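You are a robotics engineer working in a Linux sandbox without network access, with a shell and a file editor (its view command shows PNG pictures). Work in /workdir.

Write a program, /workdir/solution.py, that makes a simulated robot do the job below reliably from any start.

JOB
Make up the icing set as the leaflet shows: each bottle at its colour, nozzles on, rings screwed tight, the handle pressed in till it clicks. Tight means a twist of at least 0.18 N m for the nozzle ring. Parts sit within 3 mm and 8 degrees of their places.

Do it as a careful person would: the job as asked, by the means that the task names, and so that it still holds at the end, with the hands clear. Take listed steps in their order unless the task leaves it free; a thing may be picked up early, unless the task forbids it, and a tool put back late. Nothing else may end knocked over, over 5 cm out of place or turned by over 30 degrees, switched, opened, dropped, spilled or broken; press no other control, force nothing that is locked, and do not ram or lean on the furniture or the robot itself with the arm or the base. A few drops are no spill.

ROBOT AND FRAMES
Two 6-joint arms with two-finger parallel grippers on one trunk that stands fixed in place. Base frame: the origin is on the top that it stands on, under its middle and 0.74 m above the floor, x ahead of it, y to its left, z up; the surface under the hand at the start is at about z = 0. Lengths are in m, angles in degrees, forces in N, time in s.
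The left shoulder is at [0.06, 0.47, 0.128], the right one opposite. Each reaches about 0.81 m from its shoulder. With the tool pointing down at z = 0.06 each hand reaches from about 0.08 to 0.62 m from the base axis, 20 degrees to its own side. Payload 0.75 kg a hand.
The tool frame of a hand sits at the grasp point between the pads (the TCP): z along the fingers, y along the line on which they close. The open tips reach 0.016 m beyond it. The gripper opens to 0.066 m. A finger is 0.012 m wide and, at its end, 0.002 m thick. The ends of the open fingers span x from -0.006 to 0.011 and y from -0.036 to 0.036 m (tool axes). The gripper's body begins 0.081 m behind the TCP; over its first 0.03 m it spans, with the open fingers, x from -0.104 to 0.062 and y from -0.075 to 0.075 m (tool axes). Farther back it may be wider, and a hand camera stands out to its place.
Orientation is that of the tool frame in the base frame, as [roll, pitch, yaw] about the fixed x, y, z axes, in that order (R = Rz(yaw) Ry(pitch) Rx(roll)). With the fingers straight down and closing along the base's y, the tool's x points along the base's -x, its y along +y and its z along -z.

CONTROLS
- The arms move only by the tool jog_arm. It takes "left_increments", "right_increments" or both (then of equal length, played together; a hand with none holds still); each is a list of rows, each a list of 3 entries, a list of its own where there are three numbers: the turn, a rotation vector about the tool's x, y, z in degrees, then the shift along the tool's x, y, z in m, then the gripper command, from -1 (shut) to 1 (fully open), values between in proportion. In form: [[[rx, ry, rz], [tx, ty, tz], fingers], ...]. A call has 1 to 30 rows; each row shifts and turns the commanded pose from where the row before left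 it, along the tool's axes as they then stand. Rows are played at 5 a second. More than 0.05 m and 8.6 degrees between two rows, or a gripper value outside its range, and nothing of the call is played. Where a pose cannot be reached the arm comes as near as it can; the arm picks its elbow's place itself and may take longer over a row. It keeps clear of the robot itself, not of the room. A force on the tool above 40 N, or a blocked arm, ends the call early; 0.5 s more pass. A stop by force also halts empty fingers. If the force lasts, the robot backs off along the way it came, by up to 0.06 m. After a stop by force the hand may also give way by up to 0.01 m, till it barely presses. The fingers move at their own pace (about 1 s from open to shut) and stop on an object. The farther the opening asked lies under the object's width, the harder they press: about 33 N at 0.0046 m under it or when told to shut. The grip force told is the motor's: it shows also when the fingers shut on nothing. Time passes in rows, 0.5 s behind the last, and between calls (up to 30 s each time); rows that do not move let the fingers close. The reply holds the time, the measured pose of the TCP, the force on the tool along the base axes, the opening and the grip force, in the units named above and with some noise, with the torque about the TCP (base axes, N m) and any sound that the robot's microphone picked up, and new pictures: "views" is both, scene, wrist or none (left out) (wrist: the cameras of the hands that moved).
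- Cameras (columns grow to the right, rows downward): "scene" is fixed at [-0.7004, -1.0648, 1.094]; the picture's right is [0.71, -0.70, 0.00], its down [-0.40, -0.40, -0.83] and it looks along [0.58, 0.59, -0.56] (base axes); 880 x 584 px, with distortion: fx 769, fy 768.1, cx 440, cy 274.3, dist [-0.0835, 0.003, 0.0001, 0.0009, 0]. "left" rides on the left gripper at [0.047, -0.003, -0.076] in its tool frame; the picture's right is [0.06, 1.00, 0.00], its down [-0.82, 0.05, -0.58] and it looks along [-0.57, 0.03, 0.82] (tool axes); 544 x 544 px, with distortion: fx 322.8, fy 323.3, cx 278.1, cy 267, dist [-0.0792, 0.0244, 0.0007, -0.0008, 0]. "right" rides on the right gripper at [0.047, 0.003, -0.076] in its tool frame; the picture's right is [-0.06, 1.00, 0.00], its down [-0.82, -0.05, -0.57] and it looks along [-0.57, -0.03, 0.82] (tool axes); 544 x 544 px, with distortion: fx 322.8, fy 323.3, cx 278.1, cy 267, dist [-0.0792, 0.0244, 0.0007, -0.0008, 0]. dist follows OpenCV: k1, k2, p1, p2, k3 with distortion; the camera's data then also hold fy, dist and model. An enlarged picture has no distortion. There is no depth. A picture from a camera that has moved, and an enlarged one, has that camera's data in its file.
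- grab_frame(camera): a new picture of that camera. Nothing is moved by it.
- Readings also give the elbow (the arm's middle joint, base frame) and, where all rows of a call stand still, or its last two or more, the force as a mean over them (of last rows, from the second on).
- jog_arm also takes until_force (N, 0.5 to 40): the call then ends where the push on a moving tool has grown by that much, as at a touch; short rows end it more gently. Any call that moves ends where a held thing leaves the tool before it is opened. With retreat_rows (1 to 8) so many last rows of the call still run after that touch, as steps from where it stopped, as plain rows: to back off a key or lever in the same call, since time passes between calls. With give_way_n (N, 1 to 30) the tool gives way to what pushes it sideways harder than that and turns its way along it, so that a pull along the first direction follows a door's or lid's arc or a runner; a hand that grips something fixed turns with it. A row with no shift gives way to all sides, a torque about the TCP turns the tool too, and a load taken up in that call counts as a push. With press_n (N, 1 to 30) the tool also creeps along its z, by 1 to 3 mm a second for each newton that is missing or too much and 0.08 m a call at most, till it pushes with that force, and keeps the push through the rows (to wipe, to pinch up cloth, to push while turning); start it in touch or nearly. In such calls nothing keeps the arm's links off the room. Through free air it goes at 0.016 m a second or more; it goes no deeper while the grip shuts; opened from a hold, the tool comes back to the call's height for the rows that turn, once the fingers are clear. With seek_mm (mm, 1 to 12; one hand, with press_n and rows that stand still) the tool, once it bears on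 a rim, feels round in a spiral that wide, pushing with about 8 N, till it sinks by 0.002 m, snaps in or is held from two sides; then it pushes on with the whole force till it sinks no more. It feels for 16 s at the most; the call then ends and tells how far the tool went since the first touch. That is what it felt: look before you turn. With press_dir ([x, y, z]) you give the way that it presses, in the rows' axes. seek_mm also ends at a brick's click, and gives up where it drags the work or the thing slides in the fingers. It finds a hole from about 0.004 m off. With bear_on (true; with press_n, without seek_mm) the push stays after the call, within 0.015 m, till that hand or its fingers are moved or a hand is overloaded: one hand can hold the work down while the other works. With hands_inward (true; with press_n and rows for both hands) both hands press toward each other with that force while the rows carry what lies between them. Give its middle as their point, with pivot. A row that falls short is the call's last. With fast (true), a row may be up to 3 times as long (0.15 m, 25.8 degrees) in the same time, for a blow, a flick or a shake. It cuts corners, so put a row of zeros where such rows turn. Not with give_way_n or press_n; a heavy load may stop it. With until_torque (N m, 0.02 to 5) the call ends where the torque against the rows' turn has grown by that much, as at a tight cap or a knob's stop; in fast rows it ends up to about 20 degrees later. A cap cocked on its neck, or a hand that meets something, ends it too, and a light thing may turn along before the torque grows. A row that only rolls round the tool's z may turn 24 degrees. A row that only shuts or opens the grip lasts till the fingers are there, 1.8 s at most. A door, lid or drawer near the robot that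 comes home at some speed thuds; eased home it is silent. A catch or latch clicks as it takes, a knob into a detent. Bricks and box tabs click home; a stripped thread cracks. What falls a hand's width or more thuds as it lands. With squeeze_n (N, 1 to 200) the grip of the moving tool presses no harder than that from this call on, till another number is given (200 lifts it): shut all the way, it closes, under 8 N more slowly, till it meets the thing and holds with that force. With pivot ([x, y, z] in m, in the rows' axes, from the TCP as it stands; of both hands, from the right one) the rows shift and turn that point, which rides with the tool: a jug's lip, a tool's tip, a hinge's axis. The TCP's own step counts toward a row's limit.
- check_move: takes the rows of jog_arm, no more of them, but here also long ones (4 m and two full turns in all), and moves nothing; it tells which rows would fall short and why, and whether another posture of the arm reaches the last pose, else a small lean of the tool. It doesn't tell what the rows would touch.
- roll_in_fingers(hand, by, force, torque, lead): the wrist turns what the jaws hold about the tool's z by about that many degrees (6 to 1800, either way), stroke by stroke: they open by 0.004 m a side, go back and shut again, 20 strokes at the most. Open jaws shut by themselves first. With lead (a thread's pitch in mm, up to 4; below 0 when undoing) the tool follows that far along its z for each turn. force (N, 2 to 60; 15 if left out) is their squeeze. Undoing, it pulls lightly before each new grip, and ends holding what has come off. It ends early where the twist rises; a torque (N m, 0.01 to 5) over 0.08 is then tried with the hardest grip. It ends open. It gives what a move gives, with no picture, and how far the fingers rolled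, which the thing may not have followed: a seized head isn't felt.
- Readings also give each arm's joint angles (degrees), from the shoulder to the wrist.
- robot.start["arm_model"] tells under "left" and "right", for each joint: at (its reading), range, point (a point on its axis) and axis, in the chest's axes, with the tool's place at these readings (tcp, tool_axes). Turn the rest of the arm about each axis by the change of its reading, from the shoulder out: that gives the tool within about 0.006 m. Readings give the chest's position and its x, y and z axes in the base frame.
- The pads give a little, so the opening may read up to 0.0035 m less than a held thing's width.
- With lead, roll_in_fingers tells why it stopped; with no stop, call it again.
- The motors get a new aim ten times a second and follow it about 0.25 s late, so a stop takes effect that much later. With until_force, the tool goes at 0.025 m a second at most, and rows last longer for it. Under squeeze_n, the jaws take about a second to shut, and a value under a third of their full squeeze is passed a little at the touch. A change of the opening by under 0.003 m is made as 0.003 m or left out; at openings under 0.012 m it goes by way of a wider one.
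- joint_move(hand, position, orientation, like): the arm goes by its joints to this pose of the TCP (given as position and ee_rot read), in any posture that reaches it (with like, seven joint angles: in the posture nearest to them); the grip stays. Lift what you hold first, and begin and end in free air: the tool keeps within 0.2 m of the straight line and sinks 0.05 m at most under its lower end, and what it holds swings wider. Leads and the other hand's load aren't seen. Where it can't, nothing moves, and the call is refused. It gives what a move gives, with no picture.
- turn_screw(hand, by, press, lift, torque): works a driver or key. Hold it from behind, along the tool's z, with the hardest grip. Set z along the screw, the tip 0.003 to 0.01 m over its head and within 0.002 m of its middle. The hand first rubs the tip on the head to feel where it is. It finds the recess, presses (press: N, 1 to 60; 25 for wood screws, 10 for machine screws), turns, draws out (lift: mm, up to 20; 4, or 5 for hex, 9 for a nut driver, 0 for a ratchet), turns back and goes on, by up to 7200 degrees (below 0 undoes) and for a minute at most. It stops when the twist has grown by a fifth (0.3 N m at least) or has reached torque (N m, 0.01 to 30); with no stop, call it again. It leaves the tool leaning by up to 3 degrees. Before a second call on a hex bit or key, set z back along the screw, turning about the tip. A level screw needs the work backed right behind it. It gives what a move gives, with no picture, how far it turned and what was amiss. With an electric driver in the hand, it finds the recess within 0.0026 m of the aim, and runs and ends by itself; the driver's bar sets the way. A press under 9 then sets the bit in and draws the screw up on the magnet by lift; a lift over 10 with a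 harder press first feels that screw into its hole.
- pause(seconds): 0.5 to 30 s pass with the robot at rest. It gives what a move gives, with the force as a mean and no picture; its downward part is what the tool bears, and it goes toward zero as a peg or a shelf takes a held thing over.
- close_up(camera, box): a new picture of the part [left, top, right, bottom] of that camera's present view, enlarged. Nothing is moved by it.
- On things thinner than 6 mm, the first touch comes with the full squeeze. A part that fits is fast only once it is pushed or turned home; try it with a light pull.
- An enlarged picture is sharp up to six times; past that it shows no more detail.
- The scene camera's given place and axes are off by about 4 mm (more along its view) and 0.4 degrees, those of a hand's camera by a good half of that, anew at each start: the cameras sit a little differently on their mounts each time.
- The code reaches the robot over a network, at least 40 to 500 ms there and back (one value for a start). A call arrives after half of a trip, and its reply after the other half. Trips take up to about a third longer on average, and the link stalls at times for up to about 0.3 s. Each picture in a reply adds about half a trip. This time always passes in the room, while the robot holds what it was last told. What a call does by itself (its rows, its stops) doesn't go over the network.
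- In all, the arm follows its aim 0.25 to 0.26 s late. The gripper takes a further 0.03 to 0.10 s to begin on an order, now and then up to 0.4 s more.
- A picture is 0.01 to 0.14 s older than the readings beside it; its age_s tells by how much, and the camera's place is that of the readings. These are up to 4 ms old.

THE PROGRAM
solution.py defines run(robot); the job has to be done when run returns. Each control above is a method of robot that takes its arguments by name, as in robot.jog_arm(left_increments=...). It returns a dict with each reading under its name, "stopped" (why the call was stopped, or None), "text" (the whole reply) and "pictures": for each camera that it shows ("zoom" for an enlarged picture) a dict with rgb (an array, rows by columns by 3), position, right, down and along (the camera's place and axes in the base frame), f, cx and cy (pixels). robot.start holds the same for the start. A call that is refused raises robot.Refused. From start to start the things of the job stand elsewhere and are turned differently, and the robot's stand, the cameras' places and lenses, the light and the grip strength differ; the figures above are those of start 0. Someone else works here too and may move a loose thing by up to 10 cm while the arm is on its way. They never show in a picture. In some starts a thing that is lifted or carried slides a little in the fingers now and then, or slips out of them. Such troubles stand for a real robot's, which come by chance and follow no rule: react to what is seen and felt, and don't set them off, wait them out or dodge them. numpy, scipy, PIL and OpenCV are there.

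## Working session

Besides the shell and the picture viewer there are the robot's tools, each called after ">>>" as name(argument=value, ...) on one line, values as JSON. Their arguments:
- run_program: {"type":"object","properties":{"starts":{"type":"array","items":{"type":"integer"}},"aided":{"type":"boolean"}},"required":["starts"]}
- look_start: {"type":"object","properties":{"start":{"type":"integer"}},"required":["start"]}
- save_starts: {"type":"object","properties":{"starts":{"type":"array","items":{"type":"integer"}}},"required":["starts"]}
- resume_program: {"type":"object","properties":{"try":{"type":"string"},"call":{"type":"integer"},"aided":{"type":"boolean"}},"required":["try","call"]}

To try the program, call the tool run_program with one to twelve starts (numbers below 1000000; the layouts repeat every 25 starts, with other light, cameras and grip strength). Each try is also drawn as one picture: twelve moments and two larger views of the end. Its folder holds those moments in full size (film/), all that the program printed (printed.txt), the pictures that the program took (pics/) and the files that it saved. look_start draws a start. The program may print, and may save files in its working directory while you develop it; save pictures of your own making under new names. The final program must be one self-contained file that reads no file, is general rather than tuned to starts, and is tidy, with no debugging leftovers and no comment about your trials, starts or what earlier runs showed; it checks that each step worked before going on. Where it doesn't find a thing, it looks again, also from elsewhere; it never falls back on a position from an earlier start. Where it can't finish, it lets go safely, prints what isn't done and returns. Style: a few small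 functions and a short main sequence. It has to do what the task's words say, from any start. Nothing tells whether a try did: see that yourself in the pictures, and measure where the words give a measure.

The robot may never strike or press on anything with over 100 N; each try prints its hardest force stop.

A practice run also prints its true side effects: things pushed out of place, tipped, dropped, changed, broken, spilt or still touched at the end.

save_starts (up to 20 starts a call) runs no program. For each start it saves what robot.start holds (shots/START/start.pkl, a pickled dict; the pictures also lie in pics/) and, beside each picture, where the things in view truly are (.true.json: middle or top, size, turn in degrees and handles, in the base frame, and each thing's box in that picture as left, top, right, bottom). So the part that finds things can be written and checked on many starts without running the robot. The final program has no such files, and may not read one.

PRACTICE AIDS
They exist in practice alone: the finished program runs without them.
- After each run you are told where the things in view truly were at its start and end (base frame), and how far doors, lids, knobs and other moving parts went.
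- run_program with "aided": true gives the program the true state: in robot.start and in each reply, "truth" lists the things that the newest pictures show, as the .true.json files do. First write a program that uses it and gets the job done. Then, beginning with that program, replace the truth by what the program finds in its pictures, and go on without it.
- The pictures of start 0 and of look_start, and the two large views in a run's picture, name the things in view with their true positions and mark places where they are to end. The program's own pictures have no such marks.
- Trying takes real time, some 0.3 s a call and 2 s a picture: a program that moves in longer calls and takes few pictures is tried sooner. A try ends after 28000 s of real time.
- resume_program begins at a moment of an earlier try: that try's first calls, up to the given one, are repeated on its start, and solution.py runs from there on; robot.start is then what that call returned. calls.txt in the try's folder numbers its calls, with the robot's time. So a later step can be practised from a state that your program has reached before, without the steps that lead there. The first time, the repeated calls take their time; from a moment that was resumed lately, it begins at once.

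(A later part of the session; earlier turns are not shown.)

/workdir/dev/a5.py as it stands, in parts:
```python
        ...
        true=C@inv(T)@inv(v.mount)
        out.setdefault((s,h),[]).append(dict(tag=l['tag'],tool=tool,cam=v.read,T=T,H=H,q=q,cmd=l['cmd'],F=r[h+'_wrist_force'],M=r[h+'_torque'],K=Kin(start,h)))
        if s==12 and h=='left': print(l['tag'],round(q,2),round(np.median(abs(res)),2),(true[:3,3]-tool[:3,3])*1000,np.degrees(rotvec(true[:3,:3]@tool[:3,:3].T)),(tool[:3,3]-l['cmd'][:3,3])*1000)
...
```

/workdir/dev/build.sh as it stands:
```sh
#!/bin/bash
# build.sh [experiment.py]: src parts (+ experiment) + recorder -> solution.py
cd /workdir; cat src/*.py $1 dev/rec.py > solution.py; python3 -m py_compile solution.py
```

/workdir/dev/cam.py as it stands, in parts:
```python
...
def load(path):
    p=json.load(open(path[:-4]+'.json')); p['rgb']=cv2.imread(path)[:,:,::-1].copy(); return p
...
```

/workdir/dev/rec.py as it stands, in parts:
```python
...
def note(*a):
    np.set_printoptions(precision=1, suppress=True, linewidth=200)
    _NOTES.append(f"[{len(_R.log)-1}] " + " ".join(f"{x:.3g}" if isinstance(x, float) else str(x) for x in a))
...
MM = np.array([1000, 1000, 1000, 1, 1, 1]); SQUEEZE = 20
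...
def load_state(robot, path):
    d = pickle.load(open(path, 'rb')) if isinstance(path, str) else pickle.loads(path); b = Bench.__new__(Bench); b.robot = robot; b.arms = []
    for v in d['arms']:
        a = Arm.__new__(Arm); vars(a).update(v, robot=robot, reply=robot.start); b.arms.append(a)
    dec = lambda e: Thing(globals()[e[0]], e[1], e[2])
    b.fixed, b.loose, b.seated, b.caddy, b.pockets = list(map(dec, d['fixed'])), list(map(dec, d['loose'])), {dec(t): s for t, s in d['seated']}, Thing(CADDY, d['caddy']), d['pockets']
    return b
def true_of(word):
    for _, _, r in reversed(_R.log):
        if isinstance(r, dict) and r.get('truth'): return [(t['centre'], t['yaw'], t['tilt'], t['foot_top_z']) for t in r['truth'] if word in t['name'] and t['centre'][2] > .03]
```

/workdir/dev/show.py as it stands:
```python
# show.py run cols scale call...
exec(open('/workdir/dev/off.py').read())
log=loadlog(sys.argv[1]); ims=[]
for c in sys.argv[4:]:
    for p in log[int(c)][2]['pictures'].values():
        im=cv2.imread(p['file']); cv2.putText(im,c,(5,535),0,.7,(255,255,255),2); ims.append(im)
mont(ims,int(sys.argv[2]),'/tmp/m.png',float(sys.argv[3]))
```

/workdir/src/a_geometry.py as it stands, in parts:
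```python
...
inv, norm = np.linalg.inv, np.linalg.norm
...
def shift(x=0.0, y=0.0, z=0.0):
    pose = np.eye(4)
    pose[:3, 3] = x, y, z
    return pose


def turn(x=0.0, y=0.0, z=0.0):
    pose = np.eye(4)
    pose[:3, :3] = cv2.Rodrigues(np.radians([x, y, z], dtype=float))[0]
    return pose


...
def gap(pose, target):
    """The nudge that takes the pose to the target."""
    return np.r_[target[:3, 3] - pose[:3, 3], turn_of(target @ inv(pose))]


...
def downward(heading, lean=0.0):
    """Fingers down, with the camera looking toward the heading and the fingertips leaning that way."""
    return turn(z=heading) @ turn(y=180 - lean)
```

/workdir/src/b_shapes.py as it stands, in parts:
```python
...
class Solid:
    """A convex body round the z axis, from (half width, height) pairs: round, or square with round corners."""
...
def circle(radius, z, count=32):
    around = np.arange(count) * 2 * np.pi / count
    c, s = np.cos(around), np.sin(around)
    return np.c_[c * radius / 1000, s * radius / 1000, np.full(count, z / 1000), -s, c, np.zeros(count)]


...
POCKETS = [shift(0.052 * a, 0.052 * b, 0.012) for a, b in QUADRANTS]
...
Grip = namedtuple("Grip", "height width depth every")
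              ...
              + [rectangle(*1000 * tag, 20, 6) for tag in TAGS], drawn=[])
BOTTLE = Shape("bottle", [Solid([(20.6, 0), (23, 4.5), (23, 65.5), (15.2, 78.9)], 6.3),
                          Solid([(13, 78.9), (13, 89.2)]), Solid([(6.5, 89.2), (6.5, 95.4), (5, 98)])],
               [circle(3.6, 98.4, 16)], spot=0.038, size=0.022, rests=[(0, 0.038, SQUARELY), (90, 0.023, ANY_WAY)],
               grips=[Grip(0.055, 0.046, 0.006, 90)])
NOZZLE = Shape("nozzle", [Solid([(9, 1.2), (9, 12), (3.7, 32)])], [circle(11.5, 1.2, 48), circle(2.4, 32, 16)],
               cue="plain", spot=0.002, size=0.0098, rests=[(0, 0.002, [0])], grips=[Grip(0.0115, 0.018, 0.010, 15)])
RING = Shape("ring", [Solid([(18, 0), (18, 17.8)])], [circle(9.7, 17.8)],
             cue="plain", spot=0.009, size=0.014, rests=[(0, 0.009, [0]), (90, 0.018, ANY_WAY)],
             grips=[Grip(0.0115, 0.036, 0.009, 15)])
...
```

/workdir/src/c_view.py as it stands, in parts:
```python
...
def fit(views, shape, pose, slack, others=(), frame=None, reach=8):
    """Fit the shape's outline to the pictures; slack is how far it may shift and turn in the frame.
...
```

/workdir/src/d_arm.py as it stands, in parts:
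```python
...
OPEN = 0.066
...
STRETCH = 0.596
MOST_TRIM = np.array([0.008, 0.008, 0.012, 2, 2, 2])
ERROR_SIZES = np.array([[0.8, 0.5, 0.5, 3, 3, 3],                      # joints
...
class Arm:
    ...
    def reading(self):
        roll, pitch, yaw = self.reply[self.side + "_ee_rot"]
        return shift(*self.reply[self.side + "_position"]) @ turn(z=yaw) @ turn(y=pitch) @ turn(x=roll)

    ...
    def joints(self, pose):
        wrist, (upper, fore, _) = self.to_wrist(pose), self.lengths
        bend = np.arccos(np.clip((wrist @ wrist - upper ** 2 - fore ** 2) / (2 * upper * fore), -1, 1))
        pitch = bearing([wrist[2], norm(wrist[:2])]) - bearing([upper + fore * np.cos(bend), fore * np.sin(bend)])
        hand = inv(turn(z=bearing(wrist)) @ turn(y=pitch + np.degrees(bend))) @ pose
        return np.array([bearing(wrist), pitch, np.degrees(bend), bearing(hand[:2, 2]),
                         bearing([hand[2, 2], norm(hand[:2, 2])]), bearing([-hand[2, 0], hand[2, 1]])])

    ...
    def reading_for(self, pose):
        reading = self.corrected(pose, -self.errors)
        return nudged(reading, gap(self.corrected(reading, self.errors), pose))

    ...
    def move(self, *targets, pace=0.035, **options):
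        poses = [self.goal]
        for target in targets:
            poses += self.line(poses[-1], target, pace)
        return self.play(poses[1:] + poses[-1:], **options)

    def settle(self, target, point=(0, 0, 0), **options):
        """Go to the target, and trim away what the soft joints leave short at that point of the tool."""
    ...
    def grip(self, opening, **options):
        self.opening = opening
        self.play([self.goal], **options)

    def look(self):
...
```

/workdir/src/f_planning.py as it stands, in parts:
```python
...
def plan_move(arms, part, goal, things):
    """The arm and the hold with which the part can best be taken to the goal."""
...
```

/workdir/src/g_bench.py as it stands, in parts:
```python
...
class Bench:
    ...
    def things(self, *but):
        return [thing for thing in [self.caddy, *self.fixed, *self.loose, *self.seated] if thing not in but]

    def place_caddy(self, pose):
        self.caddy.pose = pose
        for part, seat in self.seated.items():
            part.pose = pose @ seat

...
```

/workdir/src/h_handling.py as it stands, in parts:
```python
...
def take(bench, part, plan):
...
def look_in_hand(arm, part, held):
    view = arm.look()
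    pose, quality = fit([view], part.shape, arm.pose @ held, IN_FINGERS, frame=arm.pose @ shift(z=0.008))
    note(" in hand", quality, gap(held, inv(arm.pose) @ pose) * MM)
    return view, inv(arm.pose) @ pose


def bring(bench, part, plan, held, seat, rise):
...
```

View /tmp/m.png

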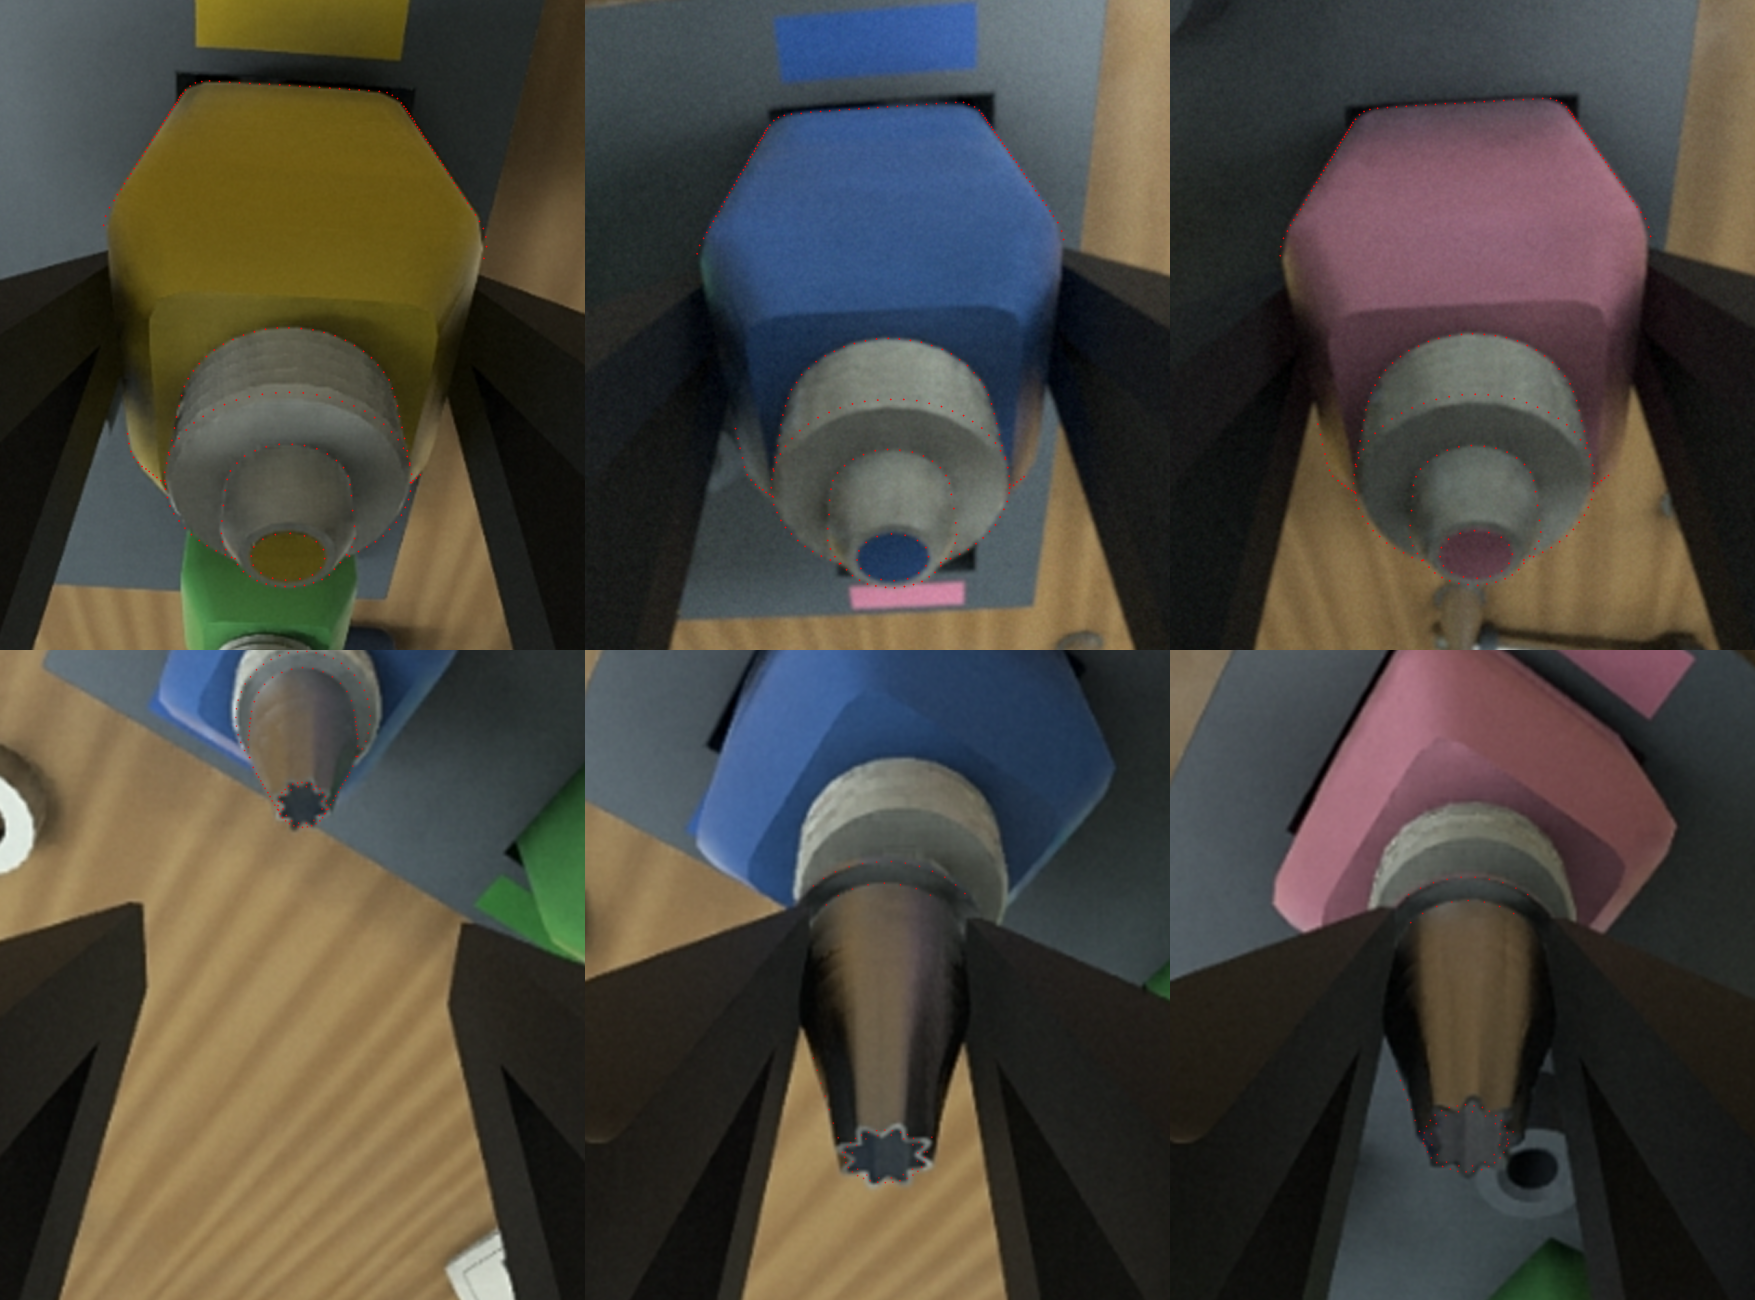

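```bash
cd /workdir && python3 - <<'E'
import re
s=open('src/b_shapes.py').read()
s=s.replace("[(20.6, 0), (23, 4.5), (23, 65.5), (15.2, 78.9)]","[(20, 0), (23, 5.5), (23, 66), (15.4, 79)]")
s=s.replace("Solid([(13, 78.9), (13, 89.2)]), Solid([(6.5, 89.2), (6.5, 95.4), (5, 98)])","Solid([(12.9, 79), (12.9, 88), (12.2, 91)]), Solid([(6.5, 91), (6.5, 96.5), (5, 99)])")
s=s.replace("circle(3.6, 98.4, 16)","circle(3.5, 99.2, 16)").replace("Grip(0.055, 0.046, 0.006, 90)","Grip(0.058, 0.046, 0.008, 90)")
s=s.replace("[(9, 1.2), (9, 12), (3.7, 32)])], [circle(11.5, 1.2, 48), circle(2.4, 32, 16)]","[(9, 1.2), (9, 11.7), (3.6, 32)])], [circle(11.6, 1.2, 48), circle(3, 32, 16)]")
open('src/b_shapes.py','w').write(s)
s=open('src/d_arm.py').read()
s=s.replace("MOST_TRIM = np.array([0.008, 0.008, 0.012, 2, 2, 2])","MOST_TRIM = np.array([0.012, 0.012, 0.028, 3, 3, 3])")
open('src/d_arm.py','w').write(s)
E
cat >> dev/rec.py <<'E'
def said(r):
    return ' | '.join(l for l in r['text'].split('\n') if not l.startswith(('left', 'right', 'chest')))[:700]
E
cat > dev/x_2.py <<'E'
def run(robot):
    b = load_state(robot, '/workdir/runs/012_start6/state265.pkl')
    for t in b.seated: b.seated[t] = shift(z=.004 if t.shape is BOTTLE else .006) @ b.seated[t]
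    b.place_caddy(b.caddy.pose)
    seat = min(POCKETS, key=lambda p: norm((b.caddy.pose @ p)[:3, 3] - b.arms[1].shoulder)) @ shift(z=.091)
    part = max([t for t in b.loose if t.shape is RING], key=lambda t: plan_move(b.arms, t, b.caddy.pose @ seat, b.things(t)).merit)
    plan = plan_move(b.arms, part, b.caddy.pose @ seat, b.things(part)); arm = plan.arm; note(plan.merit)
    held = take(b, part, plan)
    tool, held = bring(b, part, plan, held, seat, .024)
    look_in_hand(arm, part, held); note(' truth', true_of('ring'))
    rep = lambda w: note(w, gap(arm.pose, tool) * MM, arm.reply[arm.side + '_wrist_force'], arm.reply[arm.side + '_torque'], arm.width * 1000, said(arm.reply))
    for dz in (.012, .004, 0, -.004, -.008, -.012):
        arm.move(shift(z=dz) @ tool, pace=0.005); rep(' down'); look_in_hand(arm, part, held); note(' truth', true_of('ring'))
    for i in range(4):
        arm.reply = robot.roll_in_fingers(hand=arm.side, by=360, lead=3, torque=.3); rep('roll'); arm.look(); note(' truth', true_of('ring'), true_of('caddy'))
        if i == 0: note(arm.reply['text']); note(list(arm.reply))
E
dev/build.sh dev/x_2.py
```

```text
(no output)
```

>>> resume_program(try="012_start6", call=265, aided=true)

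```text
start 6: the program ran to its end; ended at 592 s after 37 calls; force stops 0; side effects: icing nozzle is still touched; picture: runs/013_start6/film.png
truly, at the start (base frame, m): icing caddy middle [0.293, -0.003, 0.031], turned -5.0 degrees; pink icing bottle middle [0.315, -0.298, 0.049], turned 78.0 degrees; star nozzle middle [0.071, 0.078, 0.016], turned -117.0 degrees; yellow icing bottle middle [0.357, 0.176, 0.049], turned -100.0 degrees; star nozzle middle [-0.011, 0.129, 0.016], turned 105.0 degrees; blue icing bottle middle [0.372, -0.21, 0.049], turned 169.0 degrees; star nozzle middle [0.173, 0.194, 0.016], turned -144.0 degrees; green icing bottle middle [0.392, 0.317, 0.049], turned 156.0 degrees; star nozzle middle [0.272, 0.243, 0.016], turned 170.0 degrees; nozzle ring middle [0.069, -0.107, 0.009], turned 86.0 degrees; nozzle ring middle [0.253, -0.369, 0.009], turned -47.0 degrees; nozzle ring middle [0.18, -0.155, 0.009], turned -59.0 degrees; nozzle ring middle [0.101, -0.204, 0.009], turned -135.0 degrees; caddy handle middle [0.223, 0.281, 0.012], turned -103.0 degrees; handle block middle [0.23, 0.34, 0.014], turned -90.0 degrees; icing set leaflet middle [0.577, -0.106, 0.133], turned -98.0 degrees
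truly, at the end (base frame, m): icing caddy middle [0.293, -0.003, 0.031], turned -5.0 degrees; pink icing bottle middle [0.247, 0.052, 0.061], turned 85.0 degrees; star nozzle middle [0.342, -0.059, 0.119], turned -61.0 degrees; yellow icing bottle middle [0.35, 0.044, 0.061], turned 175.0 degrees; star nozzle middle [0.247, 0.052, 0.119], turned 161.0 degrees; blue icing bottle middle [0.235, -0.051, 0.062], turned 175.0 degrees; green icing bottle middle [0.341, -0.059, 0.061], turned 85.0 degrees; star nozzle middle [0.231, -0.052, 0.12], turned 22.0 degrees; nozzle ring middle [0.069, -0.107, 0.009], turned 86.0 degrees; nozzle ring middle [0.233, -0.051, 0.106], turned 126.0 degrees; nozzle ring middle [0.18, -0.155, 0.009], turned -59.0 degrees; nozzle ring middle [0.101, -0.204, 0.009], turned -135.0 degrees; caddy handle middle [0.223, 0.281, 0.012], turned -103.0 degrees; handle block middle [0.23, 0.34, 0.014], turned -90.0 degrees; icing set leaflet middle [0.577, -0.106, 0.133], turned -98.0 degrees
real 149 cpu 3
```

```bash
cd /workdir && cut -c1-600 runs/013_start6/notes.txt; python3 - <<'E'
import pickle
L=pickle.load(open('runs/013_start6/log.pkl','rb'))
print([i for i,l in enumerate(L) if l[0]=='grab_frame'])
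E
```

```text
[0] 0.00906
[0]   travel 0.03 [ 26.4 -40.6  17.5]
[2]  take ring right 0 0.877 [-0.1 -0.8  0.7  0.  -0.1  0.5]
[5]    settle [-0.3 -3.  -2.4] [-1.   0.2  0. ]
[6]    settle [-0.1 -0.6  0.7] [-0.3  0.2 -0.2]
[7]    settle [1.8 1.4 1.4] [ 0.3 -0.4 -0.3]
[8]    settle [1.8 1.3 1.4] [ 0.3 -0.3  0.4]
[9]    settle [1.2 0.7 1.1] [ 0.3 -0.4  0.1]
[11]  width 34.3 17.1 [-0.4 -0.6  0.4 -0.  -0.1 -0.3]
[12]   travel 0.0247 [ 24.4 -19.4  18. ]
[14]  in hand 0.939 [-0.2  0.2  3.6  0.1  3.8 -0. ]
[14]  caddy 0.943 158 [-0.1  0.2  0.  -0.   0.  -0.1]
[15]    settle [ 2.3 -0.9  7.4] [ 1.3 -0.3 -0.1]
[16]    settle [-0.3  0.4  0.2] [-0.   0.1 -0.2]
[17]  in hand 0.929 [ 0.2 -0.1  0.5  0.1  0.1 -0. ]
[17]  truth [([0.238, -0.051, 0.139], -5.0, 1, [0.13, 0.148])]
[18]  down [ -0.1   1.1 -15.2  -0.4   0.3  -0.2] [4.0, 11.8, 2.4] [-0.33, 0.04, 0.01] 34.3 time_s: 501.1
[19]  in hand 0.899 [-0.1 -0.   0.3  0.1 -0.1 -0. ]
[19]  truth [([0.238, -0.051, 0.126], -5.0, 1, [0.117, 0.135])]
[20]  down [-0.1  1.  -9.5 -0.8  0.4 -0.2] [3.4, 8.5, 2.2] [-0.32, 0.05, 0.05] 34.3 time_s: 503.0
[21]  in hand 0.867 [ 1.1 -0.1  4.   0.1  2.6 -0. ]
[21]  truth [([0.238, -0.051, 0.116], -5.0, 1, [0.107, 0.125])]
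[22]  down [-0.   1.5 -6.5 -0.9  0.5 -0.2] [1.4, 7.9, 3.2] [-0.33, 0.02, 0.01] 34.3 time_s: 504.9
[23]  in hand 0.924 [ 1.1 -0.1  4.3  0.1  2.6  0. ]
[23]  truth [([0.238, -0.052, 0.113], -5.0, 1, [0.104, 0.122])]
[24]  down [-0.1  0.8 -4.7 -1.2  0.6 -0.2] [2.4, 4.7, 3.8] [-0.31, 0.03, -0.03] 34.3 time_s: 506.5
[25]  in hand 0.895 [ 1.2 -0.1  4.1  0.1  2.5  0. ]
[25]  truth [([0.238, -0.051, 0.111], -5.0, 1, [0.102, 0.12])]
[26]  down [-0.   1.3 -1.7 -1.3  0.6 -0.2] [1.8, 3.6, 4.3] [-0.3, 0.02, 0.0] 34.3 time_s: 508.3
[27]  in hand 0.811 [ 1.  -0.   3.8  0.   2.3 -0. ]
[27]  truth [([0.238, -0.051, 0.108], -5.0, 1, [0.099, 0.117])]
[28]  down [-0.1  1.1  0.1 -1.4  0.7 -0.3] [0.1, 2.5, 7.8] [-0.36, 0.04, 0.01] 34.3 time_s: 510.0
[29]  in hand 0.83 [ 0.9 -0.   3.7 -0.   2.   0. ]
[29]  truth [([0.238, -0.051, 0.106], -5.0, 0, [0.098, 0.115])]
[30] roll [  -3.9   -1.6   -9.4    3.3   10.6 -125.7] [-0.5, -2.4, -0.4] [0.22, -0.15, 0.03] 0 time_s: 583.0 | fingers rolled: 213.0 | strokes: 5 | stopped: the grip shut on nothing
[31]  truth [([0.233, -0.051, 0.106], 126.0, 3, [0.096, 0.116])] [([0.293, -0.003, 0.031], -5.0, 0, [0.0, 0.062])]
[31] time_s: 583.0
left_position: [0.2882, 0.4712, 0.2964]
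left_ee_rot: [180.0, 2.0, 178.1]
left_wrist_force: [0.2, -0.4, -4.8]
left_mean force: [-0.63, -0.73, -5.26]
left_torque: [0.09, -0.24, 0.07]
left_width: 0.034
left_gripper_force: 0.0
left_joint angles: [-0.3, -24.5, 0.0, 101.0, 0.0, 101.6, -2.3]
left_elbow: [-0.0099, 0.4702, 0.4259]
right_position: [0.2422, -0.0527, 0.1352]
right_ee_rot: [-176.2, -3.4, 14.7]
right_wrist_force: [-0.5, -2.4, -0.4]
right_mean force: [-0.6, -2.89, 0.37]
right_torque: [0.22, -0.15, 0.03]
right_width: 0.0
right_gripper_force: 23.0
right_joint angles: [66.6, 17.0, 0.0, 85.2, -0.4, 72.7, -128.2]
right_elbow: [0.1179, -0.3372, 0.398]
chest position: [-0.0001, -0.0, 0.1281]
chest axes: [[1.0, 0.0, 0.0], [0.0, 1.0, 0.0], [0.0, 0.0, 1.0]]
fingers rolled: 213.0
strokes: 5
stopped: the grip shut on nothing
[31] ['stopped', 'text', 'time_s', 'left_position', 'left_ee_rot', 'left_wrist_force', 'left_mean force', 'left_torque', 'left_width', 'left_gripper_force', 'left_joint angles', 'left_elbow', 'right_position', 'right_ee_rot', 'right_wrist_force', 'right_mean force', 'right_torque', 'right_width', 'right_gripper_force', 'right_joint angles', 'right_elbow', 'chest position', 'chest axes', 'fingers rolled', 'strokes', 'truth', 'pictures']
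[32] roll [  -3.9   -1.6   -9.4    3.3   10.6 -125.7] [0.1, -2.0, -0.6] [0.22, -0.19, 0.03] 0 time_s: 585.8 | fingers rolled: 0.0 | strokes: 0 | stopped: the jaws are shut, and hold nothing
[33]  truth [([0.233, -0.051, 0.106], 126.0, 3, [0.096, 0.116])] [([0.293, -0.003, 0.031], -5.0, 0, [0.0, 0.062])]
[34] roll [  -3.9   -1.6   -9.4    3.3   10.6 -125.7] [-0.7, -3.5, 0.8] [0.22, -0.1, -0.03] 0 time_s: 588.6 | fingers rolled: 0.0 | strokes: 0 | stopped: the jaws are shut, and hold nothing
[35]  truth [([0.233, -0.051, 0.106], 126.0, 3, [0.096, 0.116])] [([0.293, -0.003, 0.031], -5.0, 0, [0.0, 0.062])]
[36] roll [  -3.9   -1.6   -9.4    3.3   10.6 -125.7] [-1.1, -2.6, -0.2] [0.21, -0.15, 0.01] 0 time_s: 591.5 | fingers rolled: 0.0 | strokes: 0 | stopped: the jaws are shut, and hold nothing
[37]  truth [([0.233, -0.051, 0.106], 126.0, 3, [0.096, 0.116])] [([0.293, -0.003, 0.031], -5.0, 0, [0.0, 0.062])]
[2, 14, 17, 19, 21, 23, 25, 27, 29, 31, 33, 35, 37]
```

```bash
cd /workdir && ls runs/013_start6/pics; python3 dev/show.py 013_start6 3 .9 2 14 17 19 29 31; cat runs/013_start6/calls.txt | tail -12
```

```text
306_right.json
306_right.png
319_right.json
319_right.png
322_right.json
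322_right.png
324_right.json
324_right.png
326_right.json
326_right.png
328_right.json
328_right.png
330_right.json
330_right.png
333_right.json
333_right.png
335_right.json
335_right.png
338_right.json
338_right.png
340_right.json
340_right.png
342_right.json
342_right.png
344_right.json
344_right.png
291 508.3 s jog_arm
292 508.6 s grab_frame
293 510.0 s jog_arm
294 510.3 s grab_frame
295 583.0 s roll_in_fingers
296 583.3 s grab_frame
297 585.8 s roll_in_fingers
298 586.1 s grab_frame
299 588.6 s roll_in_fingers
300 589.0 s grab_frame
301 591.5 s roll_in_fingers
302 591.8 s grab_frame
```

View /tmp/m.png

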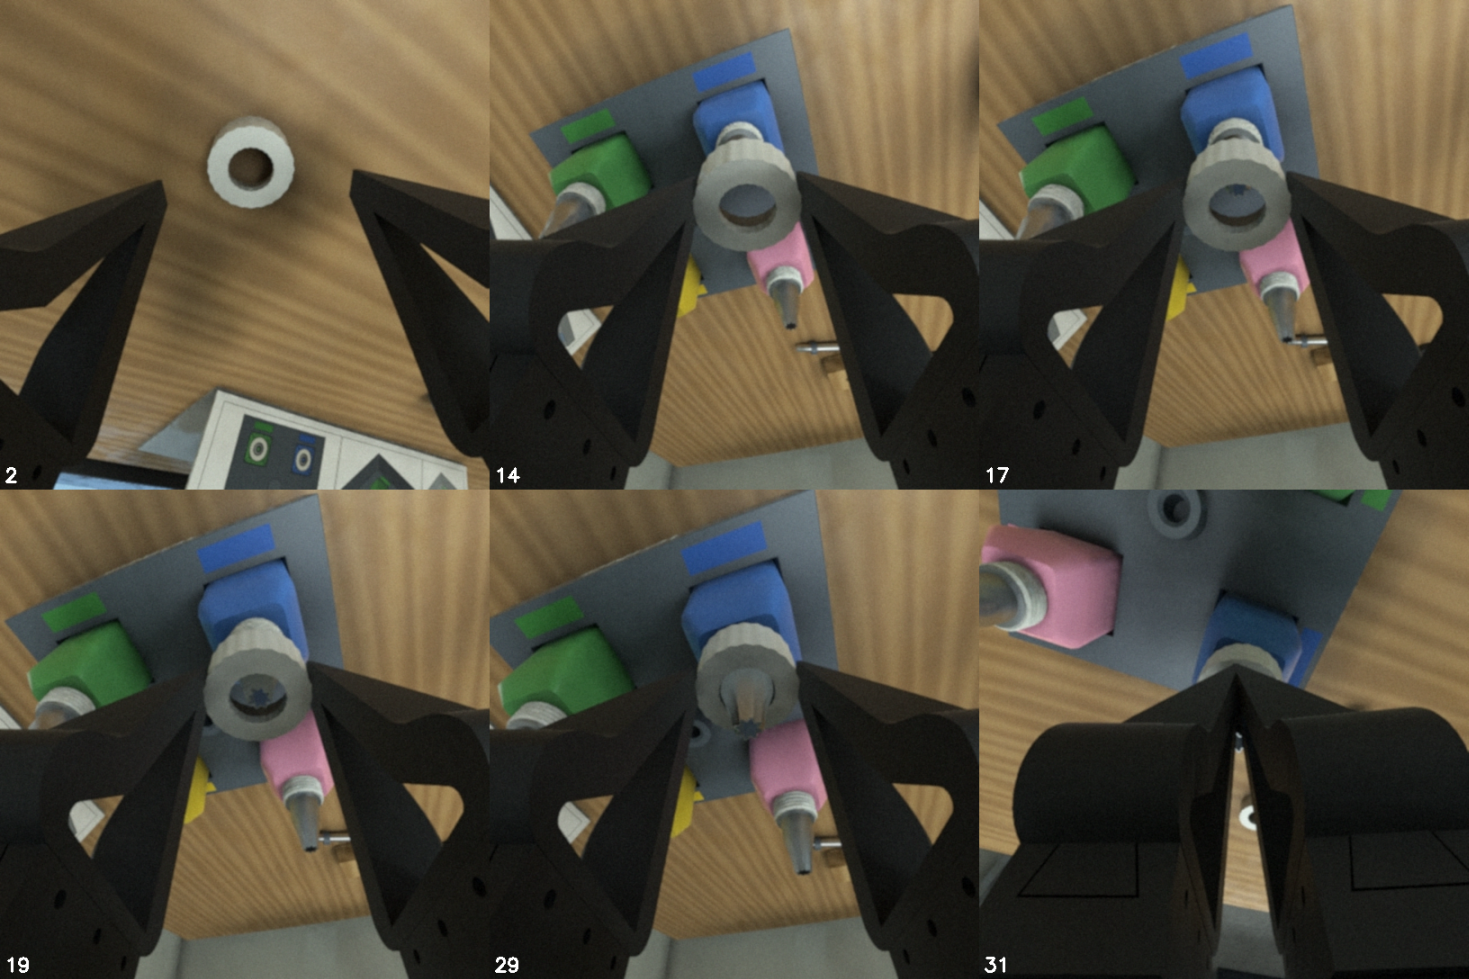

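```bash
cd /workdir && cat > dev/x_2.py <<'E'
def run(robot):
    b = load_state(robot, '/workdir/runs/012_start6/state265.pkl')
    for t in b.seated: b.seated[t] = shift(z=.004 if t.shape is BOTTLE else .006) @ b.seated[t]
    b.place_caddy(b.caddy.pose)
    seat = min(POCKETS, key=lambda p: norm((b.caddy.pose @ p)[:3, 3] - b.arms[1].shoulder)) @ shift(z=.0855)
    part = max([t for t in b.loose if t.shape is RING], key=lambda t: plan_move(b.arms, t, b.caddy.pose @ seat, b.things(t)).merit)
    plan = plan_move(b.arms, part, b.caddy.pose @ seat, b.things(part)); arm = plan.arm; note(plan.merit)
    held = take(b, part, plan)
    tool, held = bring(b, part, plan, held, seat, .028)
    rep = lambda w: note(w, gap(arm.pose, arm.goal) * MM, arm.reply[arm.side + '_wrist_force'], arm.reply[arm.side + '_torque'], round(float(np.dot(arm.reply[arm.side + '_torque'], arm.reading[:3, 2])), 2), arm.width * 1000, said(arm.reply))
    arm.settle(tool); rep('down')
    arm.grip(.046)
    centre = b.caddy.pose @ seat
    def at(spin, z):
        p = centre @ shift(z=z) @ downward(0)
        return p @ turn(z=spin - arm.joints(arm.reading_for(p))[5])
    z = .018
    for i in range(6):
        arm.move(at(-135, z)); arm.settle(at(-135, z)); v = arm.look(); note(' truth', true_of('ring'), true_of('caddy'), true_of('blue'))
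        p, q = fit([v], RING, centre @ shift(z=z - .018), np.array([.001, .001, .003, 1, 1, 1])); note('ring fit', q, gap(centre, p) * MM)
        arm.grip(0, squeeze_n=12); rep('grip')
        for spin in range(-90, 136, 45):
            z -= .0025 * 45 / 360
            free = arm.move(at(spin, z)); rep('turn %d' % spin)
            if abs(np.dot(arm.reply[arm.side + '_torque'], arm.reading[:3, 2])) > .25: break
        arm.look(); note(' truth', true_of('ring'), true_of('caddy'), true_of('blue'))
        z = true_of('ring')[0][0][2] - .009 - .0975 + .018
        arm.grip(.046)
E
dev/build.sh dev/x_2.py
```

```text
(no output)
```

>>> resume_program(try="012_start6", call=265, aided=true)

```text
start 6: the program ran to its end; ended at 713 s after 124 calls; force stops 0; side effects: icing ring is still touched; icing blue is still touched; picture: runs/014_start6/film.png
truly, at the start (base frame, m): icing caddy middle [0.293, -0.003, 0.031], turned -5.0 degrees; pink icing bottle middle [0.315, -0.298, 0.049], turned 78.0 degrees; star nozzle middle [0.071, 0.078, 0.016], turned -117.0 degrees; yellow icing bottle middle [0.357, 0.176, 0.049], turned -100.0 degrees; star nozzle middle [-0.011, 0.129, 0.016], turned 105.0 degrees; blue icing bottle middle [0.372, -0.21, 0.049], turned 169.0 degrees; star nozzle middle [0.173, 0.194, 0.016], turned -144.0 degrees; green icing bottle middle [0.392, 0.317, 0.049], turned 156.0 degrees; star nozzle middle [0.272, 0.243, 0.016], turned 170.0 degrees; nozzle ring middle [0.069, -0.107, 0.009], turned 86.0 degrees; nozzle ring middle [0.253, -0.369, 0.009], turned -47.0 degrees; nozzle ring middle [0.18, -0.155, 0.009], turned -59.0 degrees; nozzle ring middle [0.101, -0.204, 0.009], turned -135.0 degrees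; caddy handle middle [0.223, 0.281, 0.012], turned -103.0 degrees; handle block middle [0.23, 0.34, 0.014], turned -90.0 degrees; icing set leaflet middle [0.577, -0.106, 0.133], turned -98.0 degrees
truly, at the end (base frame, m): icing caddy middle [0.319, 0.026, 0.031], turned -16.0 degrees; pink icing bottle middle [0.284, 0.089, 0.061], turned 74.0 degrees; star nozzle middle [0.355, -0.039, 0.119], turned -72.0 degrees; yellow icing bottle middle [0.383, 0.061, 0.061], turned 164.0 degrees; star nozzle middle [0.283, 0.089, 0.119], turned 150.0 degrees; blue icing bottle middle [0.257, -0.008, 0.063], turned 164.0 degrees; star nozzle middle [0.382, 0.061, 0.119], turned -137.0 degrees; green icing bottle middle [0.355, -0.038, 0.061], turned 74.0 degrees; star nozzle middle [0.259, -0.004, 0.12], turned 18.0 degrees; nozzle ring middle [0.069, -0.107, 0.009], turned 86.0 degrees; nozzle ring middle [0.257, -0.005, 0.1], turned -33.0 degrees; nozzle ring middle [0.18, -0.155, 0.009], turned -59.0 degrees; nozzle ring middle [0.101, -0.204, 0.009], turned -135.0 degrees; caddy handle middle [0.223, 0.281, 0.012], turned -103.0 degrees; handle block middle [0.23, 0.34, 0.014], turned -90.0 degrees; icing set leaflet middle [0.577, -0.106, 0.133], turned -98.0 degrees
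real 390 cpu 4
```

```bash
cd /workdir && grep -v settle runs/014_start6/notes.txt | cut -c1-200
```

```text
[0] 0.00905
[0]   travel 0.03 [ 26.4 -40.6  17.5]
[2]  take ring right 0 0.848 [-0.1 -0.8  0.7  0.  -0.1 -0.4]
[7]  width 34.3 18.1 [ 0.3  0.8  1.3 -0.1 -0.2  0.1]
[8]   travel 0.0255 [ 24.4 -19.5  18. ]
[10]  in hand 0.859 [-0.1  0.   0.4  0.1  0.4 -0. ]
[10]  caddy 0.918 159 [-0.   0.2  0.  -0.   0.  -0.1]
[22] down [-0.6  0.2 -0.4  0.1 -0.   0.1] [-3.5, -7.5, 9.5] [-0.36, -0.07, -0.04] 0.04 34 time_s: 506.4
[31]  truth [([0.238, -0.05, 0.106], -7.0, 0, [0.098, 0.115])] [([0.293, -0.003, 0.031], -5.0, 0, [0.0, 0.062])] [([0.238, -0.05, 0.061], 175.0, 0, [0.012, 0.111])]
[31] ring fit 0.838 [ 0.5  0.2  0.9  0.3 -0.2  0. ]
[32] grip [-1.7 -1.1 -2.2 -0.3  0.2 -0. ] [4.8, 10.4, -0.4] [0.02, -0.09, 0.02] -0.02 35.4 time_s: 523.4
[33] turn -90 [-2.   0.3 -2.2 -0.1  0.2 -0.2] [6.4, 12.8, 0.8] [-0.47, 0.02, 0.13] -0.13 35.4 time_s: 525.8
[34] turn -45 [-0.7  0.5 -2.3  0.   0.1 -0.5] [4.0, 9.7, 0.0] [-0.37, 0.31, 0.03] -0.03 35.4 time_s: 528.1
[35] turn 0 [-0.4 -0.1 -2.7 -0.1  0.3 -0.3] [4.9, 9.5, 0.6] [-0.26, 0.23, 0.01] -0.01 35.4 time_s: 530.5
[36] turn 45 [-0.9 -0.  -3.  -0.1  0.2 -0.1] [4.0, 8.0, -0.5] [-0.28, 0.2, 0.04] -0.04 35.4 time_s: 532.9
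[37] turn 90 [-0.5  0.1 -3.4 -0.1  0.2 -0.1] [3.9, 10.2, 0.3] [-0.3, 0.3, 0.05] -0.05 35.4 time_s: 535.3
[38] turn 135 [ 0.4 -0.1 -3.2 -0.1  0.1 -0.3] [1.3, 0.8, 0.0] [0.19, 0.01, 0.02] -0.02 35.4 time_s: 537.9
[39]  truth [([0.238, -0.051, 0.106], 84.0, 1, [0.097, 0.115])] [([0.293, -0.003, 0.031], -5.0, 0, [0.0, 0.062])] [([0.237, -0.051, 0.063], 173.0, 1, [0.013, 0.112])]
[46]  truth [([0.237, -0.051, 0.105], 86.0, 0, [0.096, 0.113])] [([0.293, -0.003, 0.031], -5.0, 0, [0.0, 0.062])] [([0.237, -0.051, 0.061], 175.0, 0, [0.012, 0.111])]
[46] ring fit 0.83 [-0.3 -0.1 -0.7  0.3 -0.1 -0. ]
[47] grip [-0.4  0.7  0.1 -0.1  0.2  0.2] [1.0, 2.7, -0.3] [0.29, -0.04, -0.03] 0.03 35.4 time_s: 555.0
[48] turn -90 [-0.6  1.1 -0.2 -0.  -0.1  0.2] [2.0, 5.5, -0.8] [0.41, -0.05, -0.01] 0.01 35.4 time_s: 557.5
[49] turn -45 [-0.3  1.7 -0.4  0.1 -0.1 -0.1] [4.1, 7.7, 0.2] [-0.29, 0.21, 0.05] -0.05 35.4 time_s: 560.4
[50] turn 0 [ 0.5  1.3 -0.6  0.1 -0.1 -0.1] [3.2, 8.6, -0.9] [-0.28, 0.23, 0.02] -0.02 35.4 time_s: 562.8
[51] turn 45 [ 1.7  1.1 -0.3  0.2 -0.  -0.2] [1.3, 5.1, 0.5] [-0.12, 0.07, 0.05] -0.05 35.4 time_s: 565.3
[52] turn 90 [ 1.7  0.9 -0.5  0.1 -0.  -0.5] [3.3, 9.0, 0.1] [-0.25, 0.22, 0.04] -0.04 35.4 time_s: 567.7
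[53] turn 135 [ 1.6  1.  -0.9  0.2 -0.  -0.5] [2.6, 6.7, 0.4] [-0.15, 0.17, 0.03] -0.03 35.4 time_s: 570.1
[54]  truth [([0.237, -0.052, 0.103], 178.0, 1, [0.094, 0.113])] [([0.293, -0.003, 0.031], -5.0, 0, [0.0, 0.062])] [([0.237, -0.051, 0.062], 173.0, 1, [0.012, 0.112])]
[64]  truth [([0.237, -0.05, 0.103], 179.0, 0, [0.094, 0.111])] [([0.293, -0.003, 0.031], -5.0, 0, [0.0, 0.062])] [([0.237, -0.05, 0.061], 175.0, 0, [0.012, 0.111])]
[64] ring fit 0.821 [ 0.3 -0.1 -2.6  0.3 -0.3 -0.1]
[65] grip [-0.9  0.7  2.   0.4  0.2  0.2] [-1.9, -5.8, 0.8] [-0.01, 0.11, 0.01] -0.01 35 time_s: 590.8
[66] turn -90 [-0.5  0.5  1.7  0.4  0.2 -0.1] [1.4, 0.6, 2.6] [-0.02, 0.12, 0.0] -0 34.7 time_s: 593.2
[67] turn -45 [-0.5  0.6  1.5  0.4  0.2 -0.1] [1.0, 1.9, 4.2] [-0.21, 0.18, 0.04] -0.04 34.7 time_s: 595.6
[68] turn 0 [ 0.2  0.3  1.3  0.4  0.2 -0.2] [0.5, 2.7, 2.2] [-0.08, 0.07, 0.09] -0.09 34.7 time_s: 598.0
[69] turn 45 [ 0.7  0.1  1.3  0.4  0.  -0.2] [0.3, 2.1, 1.8] [-0.21, 0.06, 0.07] -0.07 34.7 time_s: 600.5
[70] turn 90 [ 0.8  0.   0.9  0.3  0.  -0.2] [-0.4, 3.4, 1.8] [-0.29, 0.1, 0.05] -0.05 34.7 time_s: 602.9
[71] turn 135 [ 0.7 -0.3  0.6  0.2  0.1 -0.2] [0.6, 3.0, 2.1] [-0.26, 0.24, 0.05] -0.05 34.7 time_s: 605.3
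[72]  truth [([0.237, -0.051, 0.102], -88.0, 1, [0.093, 0.111])] [([0.293, -0.003, 0.031], -5.0, 0, [0.0, 0.062])] [([0.237, -0.051, 0.062], 173.0, 1, [0.013, 0.112])]
[82]  truth [([0.237, -0.05, 0.101], -88.0, 0, [0.092, 0.11])] [([0.293, -0.003, 0.031], -5.0, 0, [0.0, 0.062])] [([0.237, -0.05, 0.061], 173.0, 0, [0.012, 0.111])]
[82] ring fit 0.815 [ 0.1 -0.2 -4.5  0.2 -0.3 -0. ]
[83] grip [ 0.2  1.5  2.   0.6 -0.2  0.1] [5.3, 11.4, 0.7] [-0.05, 0.17, -0.05] 0.05 34.7 time_s: 626.0
[84] turn -90 [ 0.4  1.3  1.7  0.6 -0.2 -0.1] [2.3, 5.8, -0.6] [0.08, 0.09, 0.03] -0.03 34.3 time_s: 628.4
[85] turn -45 [ 0.3  1.3  1.4  0.5 -0.1 -0.2] [2.2, 5.3, -0.2] [0.05, 0.09, -0.01] 0.01 34.3 time_s: 630.8
[86] turn 0 [ 0.7  1.1  1.1  0.5 -0.1 -0. ] [1.0, 4.8, -0.1] [0.14, 0.0, 0.01] -0.01 34.3 time_s: 633.2
[87] turn 45 [ 1.5  0.6  0.8  0.5 -0.1 -0.2] [2.7, 7.6, -0.5] [-0.21, 0.13, 0.07] -0.07 34.3 time_s: 635.6
[88] turn 90 [ 1.7  0.4  0.4  0.5 -0.1 -0.3] [5.2, 13.0, 0.3] [-0.16, 0.11, 0.05] -0.05 34.3 time_s: 638.0
[89] turn 135 [ 1.3  0.2  0.1  0.4 -0.1 -0.4] [4.8, 12.3, 0.1] [-0.1, 0.16, 0.04] -0.04 34.3 time_s: 640.3
[90]  truth [([0.236, -0.05, 0.1], 8.0, 1, [0.091, 0.109])] [([0.293, -0.003, 0.031], -5.0, 0, [0.0, 0.062])] [([0.237, -0.05, 0.062], 173.0, 1, [0.013, 0.112])]
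[97]  truth [([0.238, -0.051, 0.099], 8.0, 0, [0.09, 0.108])] [([0.293, -0.003, 0.031], -5.0, 0, [0.0, 0.062])] [([0.238, -0.051, 0.061], 174.0, 0, [0.012, 0.111])]
[97] ring fit 0.795 [ 0.3 -0.8 -6.3  0.2 -0.  -0. ]
[98] grip [ 0.3 -0.4  0.4 -0.2 -0.2 -0.3] [4.1, 12.0, -0.3] [0.02, 0.06, -0.06] 0.06 34.3 time_s: 658.4
[99] turn -90 [-4.   1.9 -0.2 -0.1 -0.1 -1. ] [6.1, 9.4, 0.2] [0.11, -0.12, 0.16] -0.16 34 time_s: 661.3
[100] turn -45 [-3.7  8.4 -2.   1.  -0.1 -0.4] [2.7, -2.0, 3.5] [-0.03, 0.09, 0.08] -0.08 22.4 time_s: 663.9
[101] turn 0 [ 0.  0.  0. -0.  0. -0.] [-1.4, -3.2, 3.0] [0.23, -0.07, -0.01] 0.01 0.7 time_s: 666.1 | stopped in row 5 (right hand): the held thing left the tool; the commanded pose is now the measur
[102] turn 45 [13.6  1.3 -3.4  0.5 -0.9 -1.9] [-10.2, -17.2, 9.3] [-0.08, 0.19, 0.01] -0.01 0 time_s: 668.9
[103] turn 90 [18.1 -3.6 -4.1 -0.4 -0.9 -1.7] [-10.1, -10.3, 9.2] [-0.21, 0.1, -0.04] 0.04 0 time_s: 671.3
[104] turn 135 [16.7 -7.8 -4.5 -1.5 -0.5 -1.7] [-8.7, -8.5, 3.6] [-0.04, 0.14, 0.02] -0.02 0 time_s: 673.7
[105]  truth [([0.243, -0.032, 0.101], -26.0, 6, [0.09, 0.113])] [([0.296, 0.007, 0.031], -9.0, 0, [0.0, 0.062])] [([0.239, -0.035, 0.064], 171.0, 6, [0.011, 0.116])]
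[115]  truth [([0.246, -0.011, 0.101], -25.0, 7, [0.089, 0.113])] [([0.312, 0.02, 0.031], -13.0, 0, [0.0, 0.062])] [([0.248, -0.015, 0.064], 168.0, 7, [0.011, 0.117])]
[115] ring fit 0.252 [ 0.1 -0.4 -5.9 -0.   0.   0. ]
[116] grip [-17.1  -5.4  10.9   0.3  -1.    0.1] [7.5, -4.2, 13.9] [-0.37, -0.14, -0.01] 0.02 0 time_s: 695.7
[117] turn -90 [ 2.7 -9.7 15.9  1.3 -2.1 -2.5] [0.4, -5.0, 10.0] [-0.04, -0.03, 0.06] -0.06 0 time_s: 698.1
[118] turn -45 [ 16.2 -14.7  16.1   1.2  -2.6  -3.5] [-4.7, -8.9, 6.9] [0.22, -0.09, 0.0] -0.01 0 time_s: 700.5
[119] turn 0 [ 21.3 -19.2  17.9   0.6  -2.9  -4.8] [-4.9, -4.4, 4.7] [0.1, -0.26, 0.12] -0.12 0 time_s: 703.1
[120] turn 45 [ 14.  -16.3  18.1   0.8  -2.5  -3.4] [-0.6, -1.1, 2.5] [-0.02, 0.09, 0.02] -0.02 0 time_s: 705.5
[121] turn 90 [ 20.  -17.8  17.7   1.   -2.8  -4.5] [-3.8, -2.5, 2.4] [-0.02, -0.22, 0.15] -0.14 0 time_s: 707.9
[122] turn 135 [ 13.7 -16.3  17.5   0.8  -2.6  -3.6] [-0.2, 2.6, 3.2] [-0.21, 0.07, 0.01] -0 0 time_s: 710.3
[123]  truth [([0.253, -0.019, 0.099], -29.0, 2, [0.09, 0.109])] [([0.312, 0.02, 0.031], -13.0, 0, [0.0, 0.062])] [([0.252, -0.019, 0.062], 168.0, 2, [0.012, 0.112])]
```

```bash
cd /workdir
cat >> dev/rec.py <<'E'
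def replay(b, run, n):
    for name, kw, r in pickle.load(open(f'/workdir/runs/{run}/log.pkl', 'rb'))[1:n + 1]:
        for a in b.arms:
            for t, d, g in kw.get(a.side + '_increments', []): a.aim = a.aim @ shift(*d) @ turn(*t); a.opening = (g + 1) / 2 * OPEN
    for a in b.arms: a.goal = a.pose; a.trim = gap(a.reading_for(a.goal), a.aim)
E
python3 - <<'E'
import pickle
L=pickle.load(open('/workdir/runs/014_start6/log.pkl','rb'))
print(L[101][2]['stopped']); print(L[101][2]['text'][-400:])
E
cat > dev/x_3.py <<'E'
def run(robot):
    b = load_state(robot, '/workdir/runs/012_start6/state265.pkl'); replay(b, '014_start6', 96); arm = b.arms[1]
    tq = lambda: -float(np.dot(arm.reply[arm.side + '_torque'], arm.reading[:3, 2]))
    def rep(w):
        t = [tq()]
        for _ in range(2): arm.reply = robot.pause(seconds=.5); t.append(tq())
        note(w, gap(arm.pose, arm.goal) * MM, np.round(t, 2).tolist(), arm.width * 1000, arm.reply[arm.side + '_gripper_force'], said(arm.reply))
    def tr(): arm.look(); note(' truth', true_of('ring')[0], true_of('caddy')[0][:2], true_of('blue')[0][:3])
    g0 = arm.goal
    for k in range(2):
        arm.grip(0, squeeze_n=200); rep('grip'); tr()
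        for i in range(14 if k == 0 else 6):
            arm.move(arm.goal @ turn(z=3)); note(said(arm.reply)); rep('turn %d' % (3 * i + 3)); tr()
            if tq() > .36 or norm(gap(arm.pose, arm.goal)[:2]) > .004: break
        arm.grip(.046); arm.move(g0); tr()
E
dev/build.sh dev/x_3.py
```

```text
stopped in row 5 (right hand): the held thing left the tool; the commanded pose is now the measured one
7
right_gripper_force: 6.0
right_joint angles: [67.0, 20.9, 0.0, 83.9, 0.2, 77.2, -16.3]
right_elbow: [0.1239, -0.3198, 0.3869]
right joints allow a turn about the tool's z of: [190.0, -150.0]
chest position: [-0.0001, -0.0, 0.1281]
chest axes: [[1.0, 0.0, 0.0], [0.0, 1.0, 0.0], [0.0, 0.0, 1.0]]
stopped in row 5 (right hand): the held thing left the tool; the commanded pose is now the measured one
```

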